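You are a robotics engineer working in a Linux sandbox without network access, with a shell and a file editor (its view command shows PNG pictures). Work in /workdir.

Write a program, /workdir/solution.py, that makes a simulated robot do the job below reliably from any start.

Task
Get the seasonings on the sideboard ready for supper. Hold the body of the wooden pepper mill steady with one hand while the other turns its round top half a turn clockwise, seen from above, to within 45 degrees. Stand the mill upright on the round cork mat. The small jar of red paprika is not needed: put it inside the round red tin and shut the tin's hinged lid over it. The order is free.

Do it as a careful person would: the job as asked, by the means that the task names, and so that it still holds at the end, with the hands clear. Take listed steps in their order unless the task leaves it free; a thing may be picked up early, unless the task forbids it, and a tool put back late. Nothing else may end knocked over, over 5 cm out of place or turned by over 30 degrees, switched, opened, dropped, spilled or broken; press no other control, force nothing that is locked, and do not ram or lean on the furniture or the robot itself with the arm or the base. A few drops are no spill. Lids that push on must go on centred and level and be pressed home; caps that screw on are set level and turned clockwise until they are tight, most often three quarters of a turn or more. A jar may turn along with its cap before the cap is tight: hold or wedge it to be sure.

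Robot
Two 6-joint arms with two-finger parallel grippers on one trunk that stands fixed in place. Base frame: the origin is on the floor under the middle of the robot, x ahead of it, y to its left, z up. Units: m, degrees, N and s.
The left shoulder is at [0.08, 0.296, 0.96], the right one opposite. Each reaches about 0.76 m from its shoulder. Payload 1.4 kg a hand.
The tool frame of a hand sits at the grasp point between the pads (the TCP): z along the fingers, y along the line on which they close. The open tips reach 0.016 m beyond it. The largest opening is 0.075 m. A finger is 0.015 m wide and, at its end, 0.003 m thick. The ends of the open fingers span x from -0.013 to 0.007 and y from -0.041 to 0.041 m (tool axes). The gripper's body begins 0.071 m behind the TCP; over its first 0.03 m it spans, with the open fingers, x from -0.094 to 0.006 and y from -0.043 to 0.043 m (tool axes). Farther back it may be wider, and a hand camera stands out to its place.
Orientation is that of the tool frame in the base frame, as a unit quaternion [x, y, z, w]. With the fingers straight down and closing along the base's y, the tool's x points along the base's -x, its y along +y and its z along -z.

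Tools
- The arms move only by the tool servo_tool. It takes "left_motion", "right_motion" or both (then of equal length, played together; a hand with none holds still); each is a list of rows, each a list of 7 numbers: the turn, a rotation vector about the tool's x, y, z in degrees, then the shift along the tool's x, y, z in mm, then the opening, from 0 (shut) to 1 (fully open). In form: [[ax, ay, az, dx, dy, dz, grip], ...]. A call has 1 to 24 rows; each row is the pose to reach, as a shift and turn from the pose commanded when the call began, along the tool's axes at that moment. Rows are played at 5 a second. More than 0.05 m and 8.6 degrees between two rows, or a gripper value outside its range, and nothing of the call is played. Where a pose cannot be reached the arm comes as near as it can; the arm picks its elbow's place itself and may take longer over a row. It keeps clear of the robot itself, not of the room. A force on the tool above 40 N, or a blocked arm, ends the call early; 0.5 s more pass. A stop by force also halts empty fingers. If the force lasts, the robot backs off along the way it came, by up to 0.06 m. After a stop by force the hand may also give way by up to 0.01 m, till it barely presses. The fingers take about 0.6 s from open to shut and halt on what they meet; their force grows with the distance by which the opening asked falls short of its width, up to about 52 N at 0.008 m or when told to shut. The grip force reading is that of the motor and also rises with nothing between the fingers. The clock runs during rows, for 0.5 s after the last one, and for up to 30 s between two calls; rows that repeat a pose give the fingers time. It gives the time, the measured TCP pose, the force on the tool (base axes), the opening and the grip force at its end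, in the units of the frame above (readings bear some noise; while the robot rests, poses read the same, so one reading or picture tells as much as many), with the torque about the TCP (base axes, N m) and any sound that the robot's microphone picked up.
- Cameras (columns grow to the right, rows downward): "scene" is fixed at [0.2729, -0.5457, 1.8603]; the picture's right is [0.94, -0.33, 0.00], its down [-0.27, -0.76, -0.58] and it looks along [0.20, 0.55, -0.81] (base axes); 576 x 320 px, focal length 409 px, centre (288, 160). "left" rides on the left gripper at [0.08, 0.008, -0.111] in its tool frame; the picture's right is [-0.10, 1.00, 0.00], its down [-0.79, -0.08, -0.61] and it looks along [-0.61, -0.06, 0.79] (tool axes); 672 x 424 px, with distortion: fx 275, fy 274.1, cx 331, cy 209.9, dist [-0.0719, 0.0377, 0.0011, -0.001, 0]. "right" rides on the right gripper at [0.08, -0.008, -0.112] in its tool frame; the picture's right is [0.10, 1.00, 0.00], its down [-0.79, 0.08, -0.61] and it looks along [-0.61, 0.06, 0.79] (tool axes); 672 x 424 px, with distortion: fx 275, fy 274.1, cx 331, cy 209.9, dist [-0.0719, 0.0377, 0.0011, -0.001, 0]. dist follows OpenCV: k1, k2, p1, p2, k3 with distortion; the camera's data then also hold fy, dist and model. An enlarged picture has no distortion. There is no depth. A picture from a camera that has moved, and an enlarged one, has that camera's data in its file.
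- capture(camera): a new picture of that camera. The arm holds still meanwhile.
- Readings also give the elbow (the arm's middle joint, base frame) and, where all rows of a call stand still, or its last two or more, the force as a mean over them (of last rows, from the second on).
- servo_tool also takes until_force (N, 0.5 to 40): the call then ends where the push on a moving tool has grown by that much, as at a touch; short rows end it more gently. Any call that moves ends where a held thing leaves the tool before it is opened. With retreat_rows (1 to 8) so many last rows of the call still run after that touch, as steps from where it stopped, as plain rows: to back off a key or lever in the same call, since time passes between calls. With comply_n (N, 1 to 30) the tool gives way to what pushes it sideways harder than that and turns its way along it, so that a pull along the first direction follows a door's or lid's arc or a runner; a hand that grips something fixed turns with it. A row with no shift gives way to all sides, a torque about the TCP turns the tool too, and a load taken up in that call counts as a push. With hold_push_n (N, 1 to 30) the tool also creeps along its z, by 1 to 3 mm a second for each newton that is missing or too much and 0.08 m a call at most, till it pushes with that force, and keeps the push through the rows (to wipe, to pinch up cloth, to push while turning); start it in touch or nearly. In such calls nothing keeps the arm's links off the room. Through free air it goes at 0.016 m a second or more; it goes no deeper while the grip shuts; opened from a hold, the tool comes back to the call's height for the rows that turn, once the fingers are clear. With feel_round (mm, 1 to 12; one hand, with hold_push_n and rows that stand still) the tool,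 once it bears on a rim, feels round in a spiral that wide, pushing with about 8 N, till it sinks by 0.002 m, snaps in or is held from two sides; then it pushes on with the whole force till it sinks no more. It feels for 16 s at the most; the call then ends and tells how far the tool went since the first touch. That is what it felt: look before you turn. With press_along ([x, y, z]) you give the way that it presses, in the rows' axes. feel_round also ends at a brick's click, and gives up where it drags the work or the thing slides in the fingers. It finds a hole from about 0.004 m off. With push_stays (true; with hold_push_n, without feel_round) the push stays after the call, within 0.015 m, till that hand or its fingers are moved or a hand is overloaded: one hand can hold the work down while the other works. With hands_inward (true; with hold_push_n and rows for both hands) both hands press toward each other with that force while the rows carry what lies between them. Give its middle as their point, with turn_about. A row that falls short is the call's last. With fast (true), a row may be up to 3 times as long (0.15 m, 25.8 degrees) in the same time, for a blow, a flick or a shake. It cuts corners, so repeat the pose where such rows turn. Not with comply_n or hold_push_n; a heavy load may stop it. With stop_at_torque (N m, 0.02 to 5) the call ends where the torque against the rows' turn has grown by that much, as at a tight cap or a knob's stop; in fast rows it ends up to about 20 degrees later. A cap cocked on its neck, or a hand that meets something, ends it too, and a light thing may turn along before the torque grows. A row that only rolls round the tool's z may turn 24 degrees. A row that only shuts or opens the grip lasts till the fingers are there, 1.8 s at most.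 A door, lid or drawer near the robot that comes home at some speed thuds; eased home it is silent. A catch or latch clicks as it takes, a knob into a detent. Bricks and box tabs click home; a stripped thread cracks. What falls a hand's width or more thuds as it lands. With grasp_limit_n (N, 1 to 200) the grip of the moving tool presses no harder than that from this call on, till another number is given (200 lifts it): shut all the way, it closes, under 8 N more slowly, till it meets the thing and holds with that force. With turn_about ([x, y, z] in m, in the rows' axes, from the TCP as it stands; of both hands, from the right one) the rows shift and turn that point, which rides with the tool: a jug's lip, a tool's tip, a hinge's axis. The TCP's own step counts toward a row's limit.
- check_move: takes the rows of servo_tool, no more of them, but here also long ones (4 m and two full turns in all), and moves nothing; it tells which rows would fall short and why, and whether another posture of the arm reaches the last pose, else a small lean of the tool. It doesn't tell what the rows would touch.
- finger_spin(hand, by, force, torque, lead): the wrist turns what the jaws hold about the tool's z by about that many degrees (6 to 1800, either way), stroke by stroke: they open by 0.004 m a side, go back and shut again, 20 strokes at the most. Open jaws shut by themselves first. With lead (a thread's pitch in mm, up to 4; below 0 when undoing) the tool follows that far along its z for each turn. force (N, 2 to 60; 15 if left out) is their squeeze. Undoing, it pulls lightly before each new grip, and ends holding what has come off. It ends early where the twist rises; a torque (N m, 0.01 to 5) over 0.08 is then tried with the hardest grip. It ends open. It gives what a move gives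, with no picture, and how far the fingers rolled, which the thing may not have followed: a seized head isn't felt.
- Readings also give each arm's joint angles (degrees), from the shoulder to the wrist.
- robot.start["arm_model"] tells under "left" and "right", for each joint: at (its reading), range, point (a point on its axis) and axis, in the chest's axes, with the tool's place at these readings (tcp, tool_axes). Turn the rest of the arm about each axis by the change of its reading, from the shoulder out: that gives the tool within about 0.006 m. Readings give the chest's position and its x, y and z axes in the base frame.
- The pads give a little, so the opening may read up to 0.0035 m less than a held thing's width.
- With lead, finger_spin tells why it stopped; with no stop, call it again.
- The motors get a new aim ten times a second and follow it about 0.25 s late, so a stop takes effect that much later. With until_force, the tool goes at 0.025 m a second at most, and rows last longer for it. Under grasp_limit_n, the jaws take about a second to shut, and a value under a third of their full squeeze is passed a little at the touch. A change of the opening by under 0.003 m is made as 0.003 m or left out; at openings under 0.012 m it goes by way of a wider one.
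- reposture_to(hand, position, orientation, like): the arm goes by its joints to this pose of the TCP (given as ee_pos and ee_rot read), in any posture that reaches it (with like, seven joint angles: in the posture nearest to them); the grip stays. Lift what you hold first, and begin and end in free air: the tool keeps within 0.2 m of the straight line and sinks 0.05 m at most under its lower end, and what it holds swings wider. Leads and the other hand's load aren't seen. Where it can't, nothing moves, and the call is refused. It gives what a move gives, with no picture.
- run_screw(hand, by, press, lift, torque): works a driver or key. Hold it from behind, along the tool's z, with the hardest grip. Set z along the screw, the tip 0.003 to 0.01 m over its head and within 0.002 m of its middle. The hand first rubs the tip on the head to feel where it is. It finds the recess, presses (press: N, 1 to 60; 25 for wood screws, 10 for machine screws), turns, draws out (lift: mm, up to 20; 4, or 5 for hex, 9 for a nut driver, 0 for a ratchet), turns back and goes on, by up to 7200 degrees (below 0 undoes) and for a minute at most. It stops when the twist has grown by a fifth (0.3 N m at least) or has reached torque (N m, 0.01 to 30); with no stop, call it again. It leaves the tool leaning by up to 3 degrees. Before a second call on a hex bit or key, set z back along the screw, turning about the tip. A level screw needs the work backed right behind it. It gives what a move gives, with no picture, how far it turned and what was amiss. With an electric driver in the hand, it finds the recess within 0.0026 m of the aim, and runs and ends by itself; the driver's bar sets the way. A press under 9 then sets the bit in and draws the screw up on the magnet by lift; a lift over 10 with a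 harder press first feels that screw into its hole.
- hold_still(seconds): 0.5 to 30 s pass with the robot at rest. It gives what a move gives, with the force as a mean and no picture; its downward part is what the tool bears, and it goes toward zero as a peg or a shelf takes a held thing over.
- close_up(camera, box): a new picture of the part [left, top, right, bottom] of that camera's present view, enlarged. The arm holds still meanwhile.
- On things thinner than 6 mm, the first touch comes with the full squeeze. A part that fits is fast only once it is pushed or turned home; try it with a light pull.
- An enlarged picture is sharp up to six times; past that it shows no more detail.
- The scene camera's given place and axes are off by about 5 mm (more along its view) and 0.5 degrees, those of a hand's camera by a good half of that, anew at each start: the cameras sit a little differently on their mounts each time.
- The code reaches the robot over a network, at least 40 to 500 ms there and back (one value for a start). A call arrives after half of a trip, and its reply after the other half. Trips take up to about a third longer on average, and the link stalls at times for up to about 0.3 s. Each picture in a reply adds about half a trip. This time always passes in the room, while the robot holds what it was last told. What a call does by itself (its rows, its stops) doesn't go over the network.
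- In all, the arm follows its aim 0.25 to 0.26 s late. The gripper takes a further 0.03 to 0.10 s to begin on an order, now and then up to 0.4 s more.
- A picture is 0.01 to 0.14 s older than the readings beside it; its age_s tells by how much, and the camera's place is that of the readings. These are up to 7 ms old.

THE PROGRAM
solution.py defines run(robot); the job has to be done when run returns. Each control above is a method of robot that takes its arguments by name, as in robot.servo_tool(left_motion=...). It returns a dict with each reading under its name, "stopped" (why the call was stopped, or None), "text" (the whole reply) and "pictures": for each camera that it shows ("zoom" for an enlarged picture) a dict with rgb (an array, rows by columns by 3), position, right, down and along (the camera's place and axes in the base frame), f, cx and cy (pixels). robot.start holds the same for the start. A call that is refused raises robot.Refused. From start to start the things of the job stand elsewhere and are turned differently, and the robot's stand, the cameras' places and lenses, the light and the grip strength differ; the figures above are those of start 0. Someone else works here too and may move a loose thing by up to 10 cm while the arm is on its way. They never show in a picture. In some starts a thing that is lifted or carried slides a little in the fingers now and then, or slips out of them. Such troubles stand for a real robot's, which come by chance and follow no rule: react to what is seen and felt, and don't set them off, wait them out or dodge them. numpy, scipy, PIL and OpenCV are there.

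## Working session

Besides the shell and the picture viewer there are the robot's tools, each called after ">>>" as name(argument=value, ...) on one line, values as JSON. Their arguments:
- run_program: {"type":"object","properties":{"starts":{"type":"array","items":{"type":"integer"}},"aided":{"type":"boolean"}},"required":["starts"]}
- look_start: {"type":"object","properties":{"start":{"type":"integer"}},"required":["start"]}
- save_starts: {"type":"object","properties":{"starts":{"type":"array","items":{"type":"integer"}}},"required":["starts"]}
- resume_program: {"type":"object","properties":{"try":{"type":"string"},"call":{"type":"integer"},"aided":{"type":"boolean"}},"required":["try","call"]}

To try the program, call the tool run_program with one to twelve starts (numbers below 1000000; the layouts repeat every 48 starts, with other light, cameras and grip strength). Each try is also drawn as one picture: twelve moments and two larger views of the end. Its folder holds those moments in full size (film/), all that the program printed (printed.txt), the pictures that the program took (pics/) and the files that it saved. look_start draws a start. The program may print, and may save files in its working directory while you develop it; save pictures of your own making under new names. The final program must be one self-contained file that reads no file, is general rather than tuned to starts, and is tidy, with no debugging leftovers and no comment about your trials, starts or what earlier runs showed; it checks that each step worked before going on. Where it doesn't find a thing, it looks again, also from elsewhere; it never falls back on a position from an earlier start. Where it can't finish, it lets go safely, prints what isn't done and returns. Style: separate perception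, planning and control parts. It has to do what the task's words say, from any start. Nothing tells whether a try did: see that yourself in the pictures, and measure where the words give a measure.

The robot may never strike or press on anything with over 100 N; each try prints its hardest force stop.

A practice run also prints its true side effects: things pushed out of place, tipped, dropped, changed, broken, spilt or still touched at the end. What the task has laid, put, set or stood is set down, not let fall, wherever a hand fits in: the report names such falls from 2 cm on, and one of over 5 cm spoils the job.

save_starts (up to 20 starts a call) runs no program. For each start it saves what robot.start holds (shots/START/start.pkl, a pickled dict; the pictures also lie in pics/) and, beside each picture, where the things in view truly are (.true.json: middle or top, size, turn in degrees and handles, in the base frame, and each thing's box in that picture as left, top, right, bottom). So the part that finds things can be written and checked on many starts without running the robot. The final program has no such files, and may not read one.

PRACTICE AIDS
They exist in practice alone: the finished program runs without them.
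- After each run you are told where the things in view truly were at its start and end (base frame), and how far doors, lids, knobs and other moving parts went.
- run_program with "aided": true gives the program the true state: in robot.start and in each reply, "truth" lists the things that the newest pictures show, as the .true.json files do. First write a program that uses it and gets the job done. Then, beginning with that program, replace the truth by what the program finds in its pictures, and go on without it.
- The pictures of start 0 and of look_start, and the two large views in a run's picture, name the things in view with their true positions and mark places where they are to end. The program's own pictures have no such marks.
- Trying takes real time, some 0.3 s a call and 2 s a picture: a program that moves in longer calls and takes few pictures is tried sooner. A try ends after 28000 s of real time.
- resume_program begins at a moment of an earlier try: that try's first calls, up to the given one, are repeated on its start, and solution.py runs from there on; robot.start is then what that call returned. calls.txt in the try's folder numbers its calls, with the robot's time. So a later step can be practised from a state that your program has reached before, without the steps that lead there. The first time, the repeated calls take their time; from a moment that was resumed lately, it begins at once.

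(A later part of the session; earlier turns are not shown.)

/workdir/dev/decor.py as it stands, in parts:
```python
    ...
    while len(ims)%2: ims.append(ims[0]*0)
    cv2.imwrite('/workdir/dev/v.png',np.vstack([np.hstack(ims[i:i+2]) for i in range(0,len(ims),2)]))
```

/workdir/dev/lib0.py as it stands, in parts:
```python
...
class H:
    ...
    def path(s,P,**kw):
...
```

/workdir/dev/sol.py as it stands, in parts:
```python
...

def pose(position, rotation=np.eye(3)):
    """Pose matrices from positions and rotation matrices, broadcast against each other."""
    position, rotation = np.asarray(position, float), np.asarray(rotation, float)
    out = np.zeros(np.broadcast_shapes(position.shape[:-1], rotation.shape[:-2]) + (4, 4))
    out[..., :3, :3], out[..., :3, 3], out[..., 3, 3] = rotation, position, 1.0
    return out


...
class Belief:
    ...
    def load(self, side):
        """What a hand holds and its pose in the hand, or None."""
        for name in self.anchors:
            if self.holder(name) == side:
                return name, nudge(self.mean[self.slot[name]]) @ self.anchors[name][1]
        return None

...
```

```bash
cd /workdir && cat runs/027_start347/pics/006_left.json | head -c 900; echo; cat > dev/jarcheck.py <<'E'
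"""Montage: for each try the picture that best shows the inside of the open tin after the jar has gone in."""
import sys, glob, json, os, numpy as np, cv2
run=sys.argv[1]; tins=json.loads(sys.argv[2]); tiles=[]
for start,(x,y) in tins.items():
    d=f'runs/{run}_start{start}/pics'; cands=[]
    for p in sorted(glob.glob(d+'/*.png')):
        j=json.load(open(p[:-4]+'.json')); im=cv2.imread(p)
        pos=np.array(j['position']); R=np.c_[j['right'],j['down'],j['along']]
        f=j['f']; a=np.arange(24)*np.pi/12
        pts=np.c_[x+.06*np.cos(a),y+.06*np.sin(a),np.full(24,1.03)]
        l=(pts-pos)@R
        if l[:,2].min()<.03 or pos[2]<1.06: continue
        uv=l[:,:2]/l[:,2:]*f+[j['cx'],j['cy']]
        if uv.min()<0 or uv[:,0].max()>im.shape[1] or uv[:,1].max()>im.shape[0]: continue
        m=np.zeros(im.shape[:2],np.uint8); cv2.fillConvexPoly(m,cv2.convexHull(uv.astype(np.int32)),1)
        if m.sum()<300: continue
        h,s,v=cv2.split(cv2.cvtColor(im,cv2.COLOR_BGR2HSV))
        wood=((h>=9)&(h<=25)&(s>80)&(v>40)&(m>0)).sum()/m.sum()
        red=(((h<7)|(h>170))&(s>90)&(m>0)).sum()/m.sum()
        cands.append((min(wood,.1)*min(red,.5)*min(m.sum(),4000)**.2,p,uv,im))
    cands.sort(key=lambda c:-c[0]); row=[]
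    for sc,p,uv,im in cands[:2]:
        c=uv.mean(0); r=max(np.ptp(uv,axis=0).max()*1.0,30)
        M=np.array([[105/r,0,105-c[0]*105/r],[0,105/r,105-c[1]*105/r]])
        t=cv2.warpAffine(im,M,(210,210),flags=cv2.INTER_CUBIC)
        if 'left' in p[-10:] or 'right' in p[-10:]: t=cv2.rotate(t,cv2.ROTATE_180)
        t=np.ascontiguousarray(t)
        cv2.putText(t,f'{start} {os.path.basename(p)[:-4]}',(3,14),0,.45,(0,255,255),1); row.append(t)
    while len(row)<2: row.append(np.zeros((210,210,3),np.uint8))
    tiles.append(np.hstack(row))
while len(tiles)%3: tiles.append(0*tiles[0])
cv2.imwrite('dev/v.png',np.vstack([np.hstack(tiles[i:i+3]) for i in range(0,len(tiles),3)]))
E
python dev/jarcheck.py 027 '{"336":[0.468,-0.256],"337":[0.548,-0.222],"338":[0.547,-0.168],"339":[0.549,-0.272],"340":[0.55,-0.183],"341":[0.444,-0.241],"342":[0.614,-0.293],"343":[0.594,-0.235],"344":[0.534,-0.253],"345":[0.579,-0.225],"346":[0.565,-0.16],"347":[0.633,-0.228]}'
```

```text
{"position": [0.3021, 0.1986, 1.0884], "right": [0.4199, 0.9053, 0.0641], "down": [0.0317, -0.0852, 0.9958], "along": [0.907, -0.4162, -0.0644], "f": 275.0, "cx": 331.0, "cy": 209.9, "fy": 274.1, "dist": [-0.0719, 0.0377, 0.0011, -0.001, 0], "model": "radial", "age_s": 0.037}
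```

View /workdir/dev/v.png

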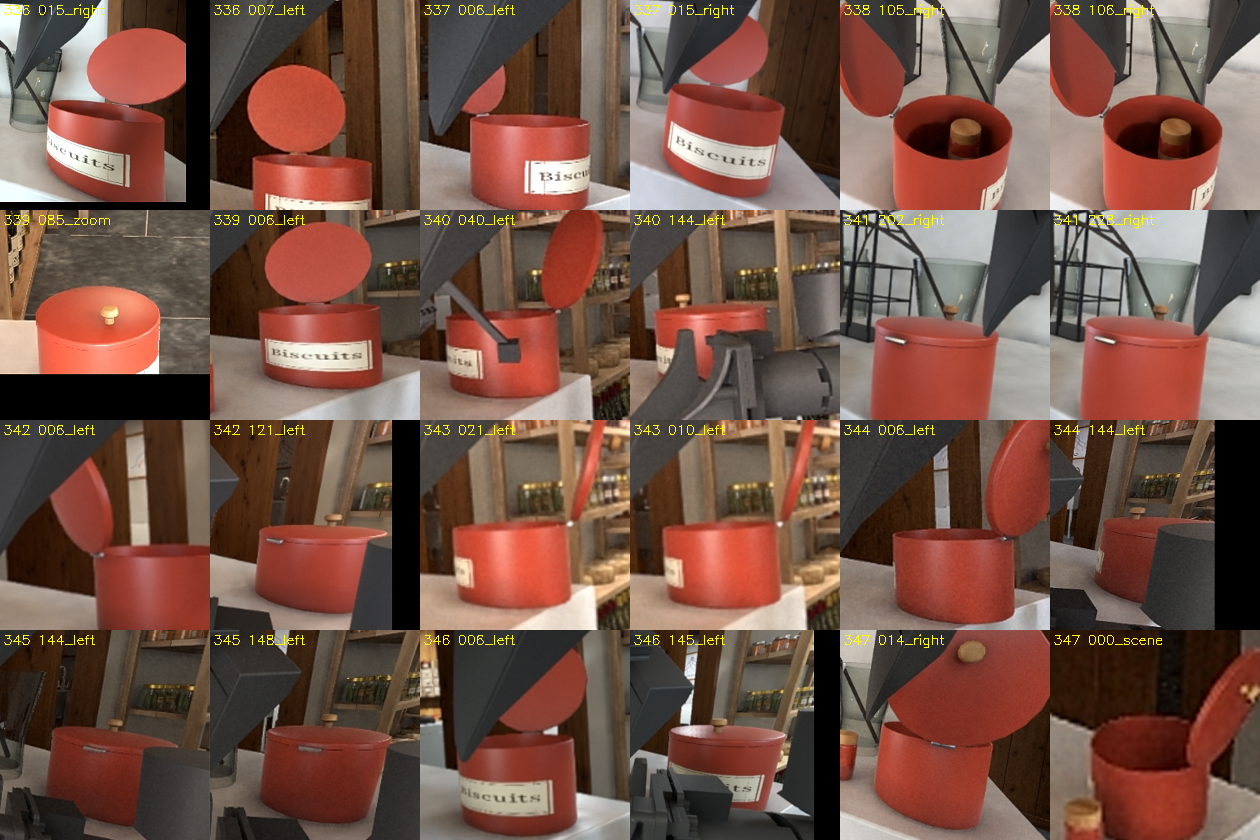

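```bash
cd /workdir && python - <<'E'
s=open('dev/jarcheck.py').read()
s=s.replace("if l[:,2].min()<.03 or pos[2]<1.06: continue","slope=(pos[2]-1.03)/np.hypot(pos[0]-x,pos[1]-y)\n        if l[:,2].min()<.03 or slope<.3 or p.endswith('scene.png'): continue")
s=s.replace("if uv.min()<0 or uv[:,0].max()>im.shape[1] or uv[:,1].max()>im.shape[0]: continue","")
s=s.replace("cands.append((min(wood,.1)*min(red,.5)*min(m.sum(),4000)**.2,p,uv,im))","dark=((v<.6*np.percentile(v[m>0],90))&(s>90)&(m>0)).sum()/m.sum()\n        cands.append((min(wood,.1)*min(dark,.3)*min(red,.4),p,uv,im))")
open('dev/jarcheck.py','w').write(s)
E
python dev/jarcheck.py 027 '{"336":[0.468,-0.256],"337":[0.548,-0.222],"338":[0.547,-0.168],"339":[0.549,-0.272],"340":[0.55,-0.183],"341":[0.444,-0.241],"342":[0.614,-0.293],"343":[0.594,-0.235],"344":[0.534,-0.253],"345":[0.579,-0.225],"346":[0.565,-0.16],"347":[0.633,-0.228]}'
```

```text
(no output)
```

View /workdir/dev/v.png

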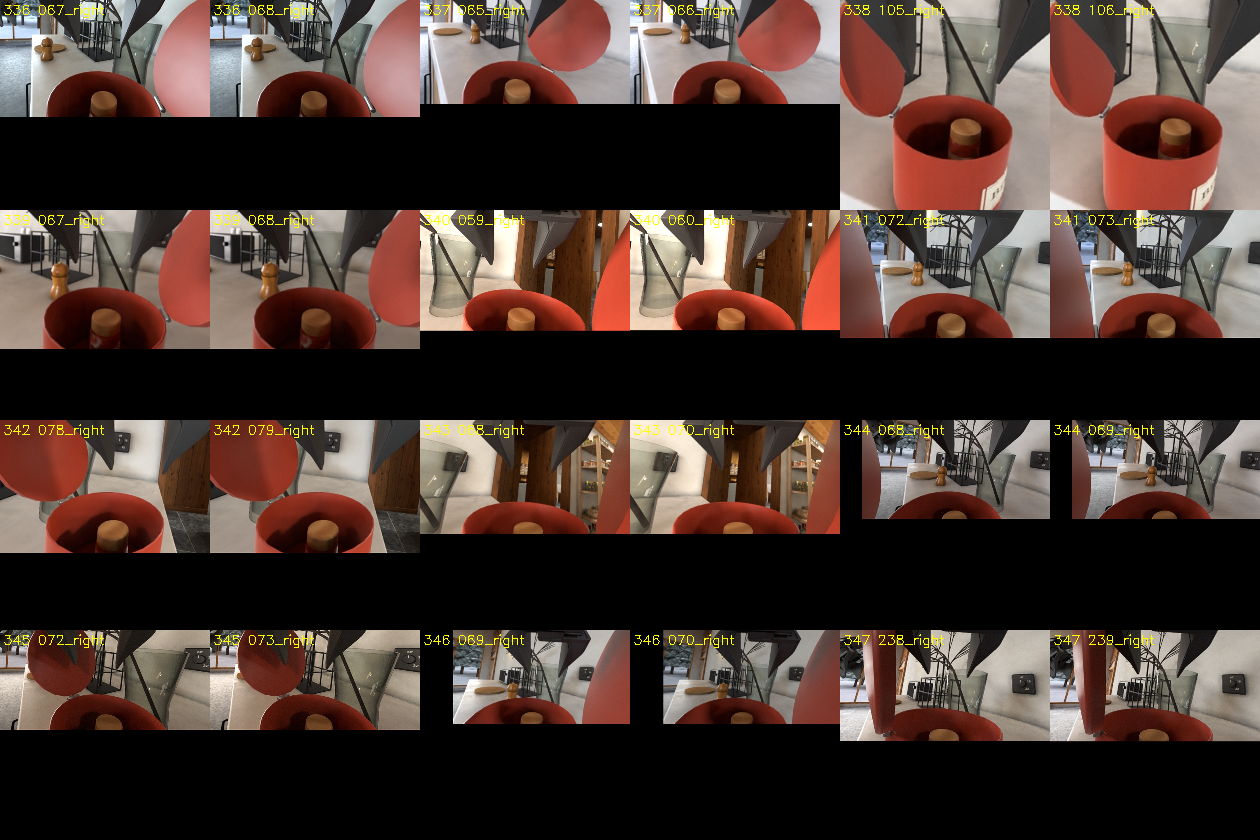

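>>> run_program(starts=[348,349,350,351,352,353,354,355,356,357,358,359], aided=false)

```text
start 348: the program ran to its end; ended at 362 s after 229 calls; force stops 0; side effects: none; picture: runs/028_start348/film.png
truly, at the start (base frame, m): pepper mill middle [0.601, 0.208, 0.963], turned 152.0 degrees; pepper mill top middle [0.601, 0.208, 1.013], turned to 0.0 degrees (shut 0.0, open 360.0); cork trivet middle [0.571, 0.36, 0.937], turned 88.0 degrees; paprika jar middle [0.658, 0.104, 0.967], turned -177.0 degrees; empty biscuits caddy middle [0.541, -0.148, 0.98], turned 92.0 degrees; empty biscuits caddy lid middle [0.444, -0.151, 1.101], turned to 105.0 degrees (shut 0.0, open 105.0); wine cooler dial middle [0.515, 0.557, 0.812], turned to 70.0 degrees (shut 0.0, open 140.0)
truly, at the end (base frame, m): pepper mill middle [0.571, 0.358, 0.977], turned 148.0 degrees; pepper mill top middle [0.571, 0.358, 1.027], turned to 176.3 degrees (shut 0.0, open 360.0); cork trivet middle [0.571, 0.36, 0.937], turned 88.0 degrees; paprika jar middle [0.547, -0.138, 0.973], turned -154.0 degrees; empty biscuits caddy middle [0.541, -0.148, 0.98], turned 92.0 degrees; empty biscuits caddy lid middle [0.542, -0.148, 1.036], turned to -0.0 degrees (shut 0.0, open 105.0); wine cooler dial middle [0.515, 0.557, 0.812], turned to 70.0 degrees (shut 0.0, open 140.0); bunch of twigs middle [0.768, 0.269, 1.172], turned -89.0 degrees
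truly, parts that move: pepper mill top turns from 0 (shut) to 360 (open) degrees: 0 at the start, -0.1 to 176.4 on the way, 176.3 at the end; empty biscuits caddy lid turns from 0 (shut) to 105 (open) degrees: 105 at the start, -0 to 105 on the way, -0 at the end; wine cooler dial turns from 0 (shut) to 140 (open) degrees: 70 at the start, 70 to 70 on the way, 70 at the end; radio volume dial turns from 0 (shut) to 140 (open) degrees: 0 at the start, 0 to 0 on the way, 0 at the end
Done.

start 349: the program ran to its end; ended at 281 s after 197 calls; force stops 0; side effects: none; picture: runs/028_start349/film.png
truly, at the start (base frame, m): pepper mill middle [0.706, 0.183, 0.963], turned 176.0 degrees; pepper mill top middle [0.706, 0.183, 1.013], turned to -0.0 degrees (shut 0.0, open 360.0); cork trivet middle [0.607, 0.413, 0.937], turned -178.0 degrees; paprika jar middle [0.578, -0.102, 0.967], turned 177.0 degrees; empty biscuits caddy middle [0.618, -0.308, 0.98], turned -19.0 degrees; empty biscuits caddy lid middle [0.65, -0.216, 1.101], turned to 105.0 degrees (shut 0.0, open 105.0); wine cooler dial middle [0.565, 0.457, 0.812], turned to 70.0 degrees (shut 0.0, open 140.0); flared glass vase middle [0.8, -0.14, 1.03], turned -90.0 degrees
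truly, at the end (base frame, m): pepper mill middle [0.604, 0.411, 0.977], turned 177.0 degrees; pepper mill top middle [0.604, 0.411, 1.027], turned to 174.6 degrees (shut 0.0, open 360.0); cork trivet middle [0.607, 0.413, 0.937], turned -178.0 degrees; empty biscuits caddy middle [0.618, -0.308, 0.98], turned -19.0 degrees; empty biscuits caddy lid middle [0.618, -0.309, 1.036], turned to -0.0 degrees (shut 0.0, open 105.0); wine cooler dial middle [0.565, 0.457, 0.812], turned to 70.0 degrees (shut 0.0, open 140.0); radio volume dial middle [0.815, 0.502, 1.045], turned to 0.0 degrees (shut 0.0, open 140.0); flared glass vase middle [0.8, -0.14, 1.03], turned -90.0 degrees
truly, parts that move: pepper mill top turns from 0 (shut) to 360 (open) degrees: -0 at the start, -0.1 to 174.6 on the way, 174.6 at the end; empty biscuits caddy lid turns from 0 (shut) to 105 (open) degrees: 105 at the start, -0 to 105 on the way, -0 at the end; wine cooler dial turns from 0 (shut) to 140 (open) degrees: 70 at the start, 70 to 70 on the way, 70 at the end; radio volume dial turns from 0 (shut) to 140 (open) degrees: 0 at the start, 0 to 0 on the way, 0 at the end
Done.

start 350: the program ran to its end; ended at 242 s after 164 calls; force stops 0; side effects: none; picture: runs/028_start350/film.png
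truly, at the start (base frame, m): pepper mill middle [0.616, 0.116, 0.963], turned 168.0 degrees; pepper mill top middle [0.616, 0.116, 1.013], turned to -0.0 degrees (shut 0.0, open 360.0); cork trivet middle [0.643, 0.307, 0.937], turned -79.0 degrees; paprika jar middle [0.581, 0.003, 0.967], turned 125.0 degrees; empty biscuits caddy middle [0.612, -0.208, 0.98], turned 55.0 degrees; empty biscuits caddy lid middle [0.532, -0.153, 1.101], turned to 105.0 degrees (shut 0.0, open 105.0); flared glass vase middle [0.8, -0.14, 1.03], turned -90.0 degrees
truly, at the end (base frame, m): pepper mill middle [0.638, 0.308, 0.977], turned 169.0 degrees; pepper mill top middle [0.638, 0.308, 1.027], turned to 173.2 degrees (shut 0.0, open 360.0); cork trivet middle [0.643, 0.307, 0.937], turned -79.0 degrees; empty biscuits caddy middle [0.612, -0.208, 0.98], turned 55.0 degrees; empty biscuits caddy lid middle [0.613, -0.208, 1.036], turned to -0.0 degrees (shut 0.0, open 105.0); wine cooler dial middle [0.565, 0.457, 0.812], turned to 70.0 degrees (shut 0.0, open 140.0); flared glass vase middle [0.8, -0.14, 1.03], turned -90.0 degrees; radio volume dial middle [0.815, 0.502, 1.045], turned to 0.0 degrees (shut 0.0, open 140.0)
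truly, parts that move: pepper mill top turns from 0 (shut) to 360 (open) degrees: -0 at the start, -0 to 173.2 on the way, 173.2 at the end; empty biscuits caddy lid turns from 0 (shut) to 105 (open) degrees: 105 at the start, -0 to 105 on the way, -0 at the end; radio volume dial turns from 0 (shut) to 140 (open) degrees: 0 at the start, 0 to 0 on the way, 0 at the end; wine cooler dial turns from 0 (shut) to 140 (open) degrees: 70 at the start, 70 to 70 on the way, 70 at the end
Done.

start 351: the program ran to its end; ended at 247 s after 170 calls; force stops 0; side effects: none; picture: runs/028_start351/film.png
truly, at the start (base frame, m): pepper mill middle [0.564, 0.179, 0.963], turned 108.0 degrees; pepper mill top middle [0.564, 0.179, 1.013], turned to -0.0 degrees (shut 0.0, open 360.0); cork trivet middle [0.594, 0.471, 0.937], turned 86.0 degrees; paprika jar middle [0.587, -0.049, 0.967], turned 74.0 degrees; empty biscuits caddy middle [0.574, -0.247, 0.98], turned -156.0 degrees; empty biscuits caddy lid middle [0.613, -0.336, 1.101], turned to 105.0 degrees (shut 0.0, open 105.0); wine cooler dial middle [0.515, 0.507, 0.812], turned to 70.0 degrees (shut 0.0, open 140.0)
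truly, at the end (base frame, m): pepper mill middle [0.592, 0.468, 0.977], turned 109.0 degrees; pepper mill top middle [0.592, 0.468, 1.027], turned to 176.9 degrees (shut 0.0, open 360.0); cork trivet middle [0.594, 0.471, 0.937], turned 86.0 degrees; empty biscuits caddy middle [0.574, -0.247, 0.98], turned -156.0 degrees; empty biscuits caddy lid middle [0.574, -0.247, 1.036], turned to -0.0 degrees (shut 0.0, open 105.0); wine cooler dial middle [0.515, 0.507, 0.812], turned to 70.0 degrees (shut 0.0, open 140.0); bunch of twigs middle [0.768, 0.219, 1.172], turned -89.0 degrees; radio volume dial middle [0.765, 0.552, 1.045], turned to 0.0 degrees (shut 0.0, open 140.0)
truly, parts that move: pepper mill top turns from 0 (shut) to 360 (open) degrees: -0 at the start, -0 to 176.9 on the way, 176.9 at the end; empty biscuits caddy lid turns from 0 (shut) to 105 (open) degrees: 105 at the start, -0 to 105 on the way, -0 at the end; wine cooler dial turns from 0 (shut) to 140 (open) degrees: 70 at the start, 70 to 70 on the way, 70 at the end; radio volume dial turns from 0 (shut) to 140 (open) degrees: 0 at the start, 0 to 0 on the way, 0 at the end
Done.

start 352: the program ran to its end; ended at 306 s after 197 calls; force stops 0; side effects: none; picture: runs/028_start352/film.png
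truly, at the start (base frame, m): pepper mill middle [0.683, 0.207, 0.963], turned 175.0 degrees; pepper mill top middle [0.683, 0.207, 1.013], turned to -0.0 degrees (shut 0.0, open 360.0); cork trivet middle [0.57, 0.438, 0.937], turned -52.0 degrees; paprika jar middle [0.502, 0.102, 0.967], turned 136.0 degrees; empty biscuits caddy middle [0.579, -0.164, 0.98], turned 173.0 degrees; empty biscuits caddy lid middle [0.568, -0.261, 1.101], turned to 105.0 degrees (shut 0.0, open 105.0); wine cooler dial middle [0.515, 0.507, 0.812], turned to 70.0 degrees (shut 0.0, open 140.0); flared glass vase middle [0.75, -0.09, 1.03], turned -90.0 degrees; wire bottle carrier middle [0.82, 0.225, 1.104], turned -90.0 degrees
truly, at the end (base frame, m): pepper mill middle [0.569, 0.437, 0.977], turned 176.0 degrees; pepper mill top middle [0.569, 0.437, 1.027], turned to 174.7 degrees (shut 0.0, open 360.0); cork trivet middle [0.57, 0.438, 0.937], turned -52.0 degrees; empty biscuits caddy middle [0.579, -0.164, 0.98], turned 174.0 degrees; empty biscuits caddy lid middle [0.579, -0.163, 1.036], turned to -0.0 degrees (shut 0.0, open 105.0); wine cooler dial middle [0.515, 0.507, 0.812], turned to 70.0 degrees (shut 0.0, open 140.0); bunch of twigs middle [0.768, 0.219, 1.172], turned -89.0 degrees
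truly, parts that move: pepper mill top turns from 0 (shut) to 360 (open) degrees: -0 at the start, -0.1 to 174.7 on the way, 174.7 at the end; empty biscuits caddy lid turns from 0 (shut) to 105 (open) degrees: 105 at the start, -0 to 105 on the way, -0 at the end; wine cooler dial turns from 0 (shut) to 140 (open) degrees: 70 at the start, 70 to 70 on the way, 70 at the end; radio volume dial turns from 0 (shut) to 140 (open) degrees: 0 at the start, 0 to 0 on the way, 0 at the end
Done.

start 353: the program ran to its end; ended at 311 s after 198 calls; force stops 0; side effects: none; picture: runs/028_start353/film.png
truly, at the start (base frame, m): pepper mill middle [0.517, 0.127, 0.963], turned -30.0 degrees; pepper mill top middle [0.517, 0.127, 1.013], turned to 0.0 degrees (shut 0.0, open 360.0); cork trivet middle [0.488, 0.382, 0.937], turned 78.0 degrees; paprika jar middle [0.549, 0.014, 0.967], turned 163.0 degrees; empty biscuits caddy middle [0.459, -0.196, 0.98], turned 154.0 degrees; empty biscuits caddy lid middle [0.416, -0.283, 1.101], turned to 105.0 degrees (shut 0.0, open 105.0); wine cooler dial middle [0.415, 0.457, 0.812], turned to 70.0 degrees (shut 0.0, open 140.0); flared glass vase middle [0.65, -0.14, 1.03], turned -90.0 degrees; wire bottle carrier middle [0.72, 0.175, 1.104], turned -90.0 degrees
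truly, at the end (base frame, m): pepper mill middle [0.486, 0.381, 0.977], turned -30.0 degrees; pepper mill top middle [0.486, 0.381, 1.027], turned to 177.9 degrees (shut 0.0, open 360.0); cork trivet middle [0.488, 0.382, 0.937], turned 78.0 degrees; empty biscuits caddy middle [0.459, -0.196, 0.98], turned 154.0 degrees; empty biscuits caddy lid middle [0.459, -0.195, 1.036], turned to -0.0 degrees (shut 0.0, open 105.0); wine cooler dial middle [0.415, 0.457, 0.812], turned to 70.0 degrees (shut 0.0, open 140.0); radio volume dial middle [0.665, 0.502, 1.045], turned to 0.0 degrees (shut 0.0, open 140.0); flared glass vase middle [0.65, -0.14, 1.03], turned -90.0 degrees
truly, parts that move: pepper mill top turns from 0 (shut) to 360 (open) degrees: 0 at the start, 0 to 177.9 on the way, 177.9 at the end; empty biscuits caddy lid turns from 0 (shut) to 105 (open) degrees: 105 at the start, -0 to 105 on the way, -0 at the end; wine cooler dial turns from 0 (shut) to 140 (open) degrees: 70 at the start, 70 to 70 on the way, 70 at the end; radio volume dial turns from 0 (shut) to 140 (open) degrees: 0 at the start, 0 to 0 on the way, 0 at the end
Done.

start 354: the program ran to its end; ended at 295 s after 195 calls; force stops 0; side effects: none; picture: runs/028_start354/film.png
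truly, at the start (base frame, m): pepper mill middle [0.634, 0.087, 0.963], turned -101.0 degrees; pepper mill top middle [0.634, 0.087, 1.013], turned to 0.0 degrees (shut 0.0, open 360.0); cork trivet middle [0.596, 0.427, 0.937], turned 8.0 degrees; paprika jar middle [0.558, -0.044, 0.967], turned -71.0 degrees; empty biscuits caddy middle [0.536, -0.205, 0.98], turned 173.0 degrees; empty biscuits caddy lid middle [0.524, -0.302, 1.101], turned to 105.0 degrees (shut 0.0, open 105.0); wine cooler dial middle [0.515, 0.557, 0.812], turned to 70.0 degrees (shut 0.0, open 140.0); wire bottle carrier middle [0.82, 0.275, 1.104], turned -90.0 degrees
truly, at the end (base frame, m): pepper mill middle [0.593, 0.424, 0.977], turned -101.0 degrees; pepper mill top middle [0.593, 0.424, 1.027], turned to 176.7 degrees (shut 0.0, open 360.0); cork trivet middle [0.596, 0.427, 0.937], turned 8.0 degrees; empty biscuits caddy middle [0.536, -0.205, 0.98], turned 173.0 degrees; empty biscuits caddy lid middle [0.536, -0.204, 1.036], turned to -0.0 degrees (shut 0.0, open 105.0); wine cooler dial middle [0.515, 0.557, 0.812], turned to 70.0 degrees (shut 0.0, open 140.0); bunch of twigs middle [0.768, 0.269, 1.172], turned -89.0 degrees
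truly, parts that move: pepper mill top turns from 0 (shut) to 360 (open) degrees: 0 at the start, 0 to 176.7 on the way, 176.7 at the end; empty biscuits caddy lid turns from 0 (shut) to 105 (open) degrees: 105 at the start, -0 to 105 on the way, -0 at the end; wine cooler dial turns from 0 (shut) to 140 (open) degrees: 70 at the start, 70 to 70 on the way, 70 at the end; radio volume dial turns from 0 (shut) to 140 (open) degrees: 0 at the start, 0 to 0 on the way, 0 at the end
Done.

start 355: the program ran to its end; ended at 315 s after 212 calls; force stops 0; side effects: none; picture: runs/028_start355/film.png
truly, at the start (base frame, m): pepper mill middle [0.675, 0.133, 0.963], turned -164.0 degrees; pepper mill top middle [0.675, 0.133, 1.013], turned to -0.0 degrees (shut 0.0, open 360.0); cork trivet middle [0.568, 0.427, 0.937], turned 97.0 degrees; paprika jar middle [0.654, 0.054, 0.967], turned 115.0 degrees; empty biscuits caddy middle [0.549, -0.105, 0.98], turned 84.0 degrees; empty biscuits caddy lid middle [0.452, -0.096, 1.101], turned to 105.0 degrees (shut 0.0, open 105.0); wine cooler dial middle [0.515, 0.507, 0.812], turned to 70.0 degrees (shut 0.0, open 140.0); flared glass vase middle [0.75, -0.09, 1.03], turned -90.0 degrees
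truly, at the end (base frame, m): pepper mill middle [0.566, 0.425, 0.977], turned -163.0 degrees; pepper mill top middle [0.566, 0.425, 1.027], turned to 175.8 degrees (shut 0.0, open 360.0); cork trivet middle [0.568, 0.427, 0.937], turned 97.0 degrees; paprika jar middle [0.561, -0.13, 0.973], turned 53.0 degrees; empty biscuits caddy middle [0.55, -0.104, 0.98], turned 83.0 degrees; empty biscuits caddy lid middle [0.551, -0.104, 1.036], turned to -0.0 degrees (shut 0.0, open 105.0); wine cooler dial middle [0.515, 0.507, 0.812], turned to 70.0 degrees (shut 0.0, open 140.0); bunch of twigs middle [0.768, 0.219, 1.172], turned -89.0 degrees
truly, parts that move: pepper mill top turns from 0 (shut) to 360 (open) degrees: -0 at the start, -0.1 to 175.8 on the way, 175.8 at the end; empty biscuits caddy lid turns from 0 (shut) to 105 (open) degrees: 105 at the start, -0 to 105 on the way, -0 at the end; wine cooler dial turns from 0 (shut) to 140 (open) degrees: 70 at the start, 70 to 70 on the way, 70 at the end; radio volume dial turns from 0 (shut) to 140 (open) degrees: 0 at the start, 0 to 0 on the way, 0 at the end
Done.

start 356: the program ran to its end; ended at 314 s after 199 calls; force stops 0; side effects: none; picture: runs/028_start356/film.png
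truly, at the start (base frame, m): pepper mill middle [0.651, 0.057, 0.963], turned 87.0 degrees; pepper mill top middle [0.651, 0.057, 1.013], turned to -0.0 degrees (shut 0.0, open 360.0); cork trivet middle [0.583, 0.454, 0.937], turned -154.0 degrees; paprika jar middle [0.573, 0.133, 0.967], turned 171.0 degrees; empty biscuits caddy middle [0.551, -0.149, 0.98], turned 163.0 degrees; empty biscuits caddy lid middle [0.522, -0.242, 1.101], turned to 105.0 degrees (shut 0.0, open 105.0); wine cooler dial middle [0.515, 0.507, 0.812], turned to 70.0 degrees (shut 0.0, open 140.0); flared glass vase middle [0.75, -0.09, 1.03], turned -90.0 degrees; wire bottle carrier middle [0.82, 0.225, 1.104], turned -90.0 degrees
truly, at the end (base frame, m): pepper mill middle [0.581, 0.454, 0.977], turned 88.0 degrees; pepper mill top middle [0.581, 0.454, 1.027], turned to 176.9 degrees (shut 0.0, open 360.0); cork trivet middle [0.583, 0.454, 0.937], turned -154.0 degrees; empty biscuits caddy middle [0.551, -0.149, 0.98], turned 163.0 degrees; empty biscuits caddy lid middle [0.551, -0.148, 1.036], turned to -0.0 degrees (shut 0.0, open 105.0); wine cooler dial middle [0.515, 0.507, 0.812], turned to 70.0 degrees (shut 0.0, open 140.0); bunch of twigs middle [0.768, 0.219, 1.172], turned -89.0 degrees; radio volume dial middle [0.765, 0.552, 1.045], turned to 0.0 degrees (shut 0.0, open 140.0); flared glass vase middle [0.75, -0.09, 1.03], turned -90.0 degrees
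truly, parts that move: pepper mill top turns from 0 (shut) to 360 (open) degrees: -0 at the start, -0.1 to 176.9 on the way, 176.9 at the end; empty biscuits caddy lid turns from 0 (shut) to 105 (open) degrees: 105 at the start, -0 to 105 on the way, -0 at the end; wine cooler dial turns from 0 (shut) to 140 (open) degrees: 70 at the start, 70 to 70 on the way, 70 at the end; radio volume dial turns from 0 (shut) to 140 (open) degrees: 0 at the start, 0 to 0 on the way, 0 at the end
Done.

start 357: the program ran to its end; ended at 367 s after 189 calls; force stops 0; side effects: none; picture: runs/028_start357/film.png
truly, at the start (base frame, m): pepper mill middle [0.627, 0.163, 0.963], turned -15.0 degrees; pepper mill top middle [0.627, 0.163, 1.013], turned to -0.0 degrees (shut 0.0, open 360.0); cork trivet middle [0.579, 0.385, 0.937], turned -151.0 degrees; paprika jar middle [0.572, -0.009, 0.967], turned -60.0 degrees; empty biscuits caddy middle [0.536, -0.194, 0.98], turned 92.0 degrees; empty biscuits caddy lid middle [0.439, -0.197, 1.101], turned to 105.0 degrees (shut 0.0, open 105.0)
truly, at the end (base frame, m): pepper mill middle [0.575, 0.384, 0.977], turned -15.0 degrees; pepper mill top middle [0.575, 0.384, 1.027], turned to 176.5 degrees (shut 0.0, open 360.0); cork trivet middle [0.579, 0.385, 0.937], turned -151.0 degrees; empty biscuits caddy middle [0.535, -0.194, 0.98], turned 91.0 degrees; empty biscuits caddy lid middle [0.536, -0.194, 1.036], turned to -0.0 degrees (shut 0.0, open 105.0); wine cooler dial middle [0.515, 0.457, 0.812], turned to 70.0 degrees (shut 0.0, open 140.0); radio volume dial middle [0.765, 0.502, 1.045], turned to 0.0 degrees (shut 0.0, open 140.0); flared glass vase middle [0.75, -0.14, 1.03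], turned -90.0 degrees
truly, parts that move: pepper mill top turns from 0 (shut) to 360 (open) degrees: -0 at the start, -0 to 176.5 on the way, 176.5 at the end; empty biscuits caddy lid turns from 0 (shut) to 105 (open) degrees: 105 at the start, -0 to 105 on the way, -0 at the end; radio volume dial turns from 0 (shut) to 140 (open) degrees: 0 at the start, 0 to 0 on the way, 0 at the end; wine cooler dial turns from 0 (shut) to 140 (open) degrees: 70 at the start, 70 to 70 on the way, 70 at the end
Done.

start 358: the program ran to its end; ended at 320 s after 171 calls; force stops 0; side effects: none; picture: runs/028_start358/film.png
truly, at the start (base frame, m): pepper mill middle [0.482, 0.036, 0.963], turned 145.0 degrees; pepper mill top middle [0.482, 0.036, 1.013], turned to 0.0 degrees (shut 0.0, open 360.0); cork trivet middle [0.466, 0.315, 0.937], turned 174.0 degrees; paprika jar middle [0.57, -0.014, 0.967], turned -143.0 degrees; empty biscuits caddy middle [0.459, -0.191, 0.98], turned -109.0 degrees; empty biscuits caddy lid middle [0.55, -0.223, 1.101], turned to 104.1 degrees (shut 0.0, open 105.0); wine cooler dial middle [0.415, 0.457, 0.812], turned to 70.0 degrees (shut 0.0, open 140.0); flared glass vase middle [0.65, -0.14, 1.03], turned -90.0 degrees
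truly, at the end (base frame, m): pepper mill middle [0.464, 0.315, 0.977], turned 145.0 degrees; pepper mill top middle [0.464, 0.315, 1.027], turned to 176.5 degrees (shut 0.0, open 360.0); cork trivet middle [0.466, 0.315, 0.937], turned 174.0 degrees; empty biscuits caddy middle [0.459, -0.192, 0.98], turned -108.0 degrees; empty biscuits caddy lid middle [0.459, -0.191, 1.036], turned to -0.0 degrees (shut 0.0, open 105.0); wine cooler dial middle [0.415, 0.457, 0.812], turned to 70.0 degrees (shut 0.0, open 140.0); flared glass vase middle [0.65, -0.14, 1.03], turned -90.0 degrees; radio volume dial middle [0.665, 0.502, 1.045], turned to 0.0 degrees (shut 0.0, open 140.0)
truly, parts that move: pepper mill top turns from 0 (shut) to 360 (open) degrees: 0 at the start, -0.1 to 176.5 on the way, 176.5 at the end; empty biscuits caddy lid turns from 0 (shut) to 105 (open) degrees: 104.1 at the start, -0 to 104.1 on the way, -0 at the end; wine cooler dial turns from 0 (shut) to 140 (open) degrees: 70 at the start, 70 to 70 on the way, 70 at the end; radio volume dial turns from 0 (shut) to 140 (open) degrees: 0 at the start, 0 to 0 on the way, 0 at the end
stow_jar: there is too little room to carry the jar
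Done.

start 359: the program ran to its end; ended at 358 s after 208 calls; force stops 0; side effects: none; picture: runs/028_start359/film.png
truly, at the start (base frame, m): pepper mill middle [0.645, 0.06, 0.963], turned -126.0 degrees; pepper mill top middle [0.645, 0.06, 1.013], turned to -0.0 degrees (shut 0.0, open 360.0); cork trivet middle [0.568, 0.424, 0.937], turned 99.0 degrees; paprika jar middle [0.564, 0.0, 0.967], turned -62.0 degrees; empty biscuits caddy middle [0.546, -0.25, 0.98], turned 25.0 degrees; empty biscuits caddy lid middle [0.505, -0.162, 1.101], turned to 105.0 degrees (shut 0.0, open 105.0); wine cooler dial middle [0.515, 0.457, 0.812], turned to 70.0 degrees (shut 0.0, open 140.0); radio volume dial middle [0.765, 0.502, 1.045], turned to 0.0 degrees (shut 0.0, open 140.0)
truly, at the end (base frame, m): pepper mill middle [0.565, 0.423, 0.977], turned -126.0 degrees; pepper mill top middle [0.565, 0.423, 1.027], turned to 174.7 degrees (shut 0.0, open 360.0); cork trivet middle [0.568, 0.424, 0.937], turned 98.0 degrees; empty biscuits caddy middle [0.546, -0.25, 0.98], turned 25.0 degrees; empty biscuits caddy lid middle [0.546, -0.251, 1.036], turned to -0.0 degrees (shut 0.0, open 105.0); wine cooler dial middle [0.515, 0.457, 0.812], turned to 70.0 degrees (shut 0.0, open 140.0); flared glass vase middle [0.75, -0.14, 1.03], turned -90.0 degrees; radio volume dial middle [0.765, 0.502, 1.045], turned to 0.0 degrees (shut 0.0, open 140.0)
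truly, parts that move: pepper mill top turns from 0 (shut) to 360 (open) degrees: -0 at the start, -0 to 174.7 on the way, 174.7 at the end; empty biscuits caddy lid turns from 0 (shut) to 105 (open) degrees: 105 at the start, -0 to 105 on the way, -0 at the end; wine cooler dial turns from 0 (shut) to 140 (open) degrees: 70 at the start, 70 to 70 on the way, 70 at the end; radio volume dial turns from 0 (shut) to 140 (open) degrees: 0 at the start, 0 to 0 on the way, 0 at the end
Done.
```

```bash
cd /workdir && python dev/jarcheck.py 028 '{"348":[0.541,-0.148],"349":[0.618,-0.308],"350":[0.612,-0.208],"351":[0.574,-0.247],"352":[0.579,-0.164],"353":[0.459,-0.196],"354":[0.536,-0.205],"355":[0.55,-0.104],"356":[0.551,-0.149],"357":[0.535,-0.194],"358":[0.459,-0.192],"359":[0.546,-0.25]}'
```

```text
(no output)
```

View /workdir/dev/v.png

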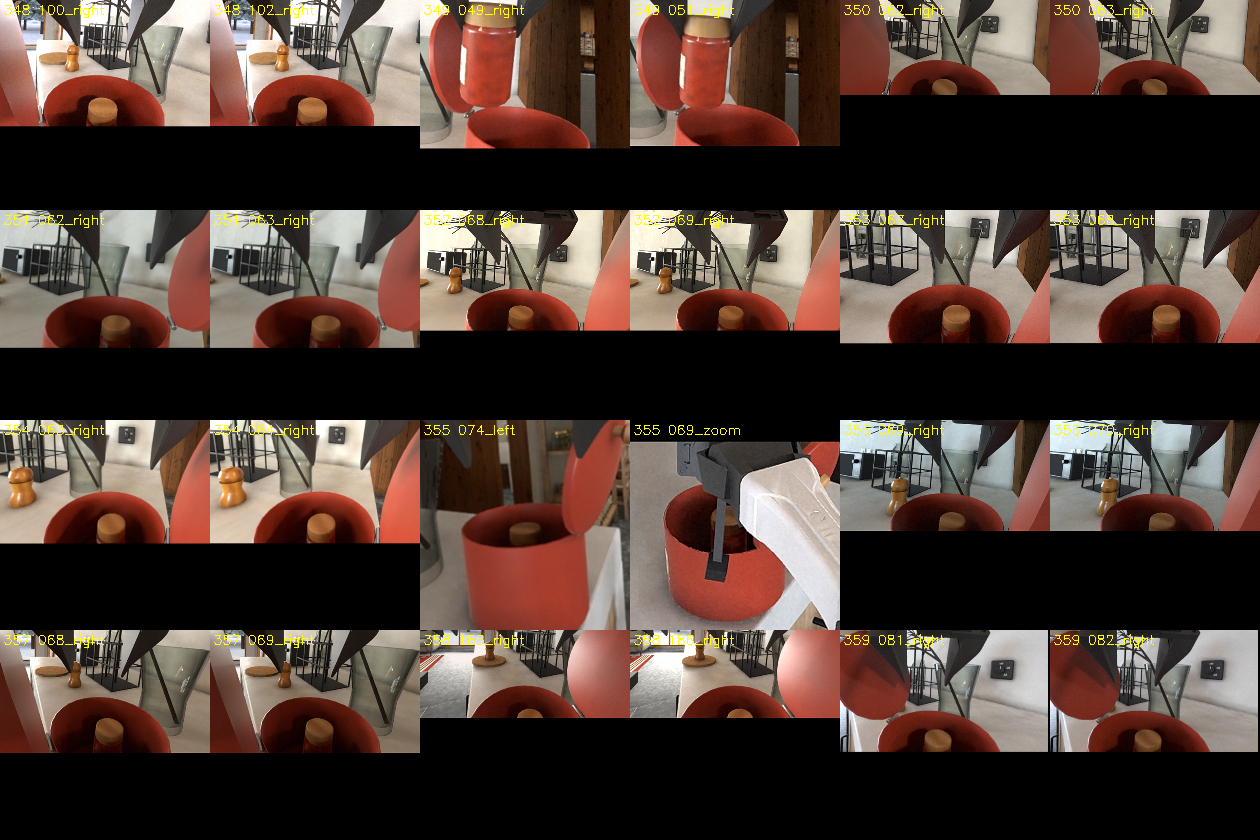

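```bash
cd /workdir && python - <<'E'
import glob,cv2,numpy as np,os
ps=[p for p in sorted(glob.glob('runs/028_start349/pics/*.png')) if 51<=int(os.path.basename(p)[:3])<=95][:12]
T=[]
for p in ps:
    im=cv2.imread(p)
    if 'left' in p[-10:] or 'right' in p[-10:]: im=cv2.rotate(im,cv2.ROTATE_180)
    im=cv2.resize(im,(336,212)); cv2.putText(im,os.path.basename(p),(3,14),0,.5,(0,255,255),1); T.append(im)
while len(T)%4: T.append(0*T[0])
cv2.imwrite('dev/v.png',np.vstack([np.hstack(T[i:i+4]) for i in range(0,len(T),4)]))
E
```

```text
(no output)
```

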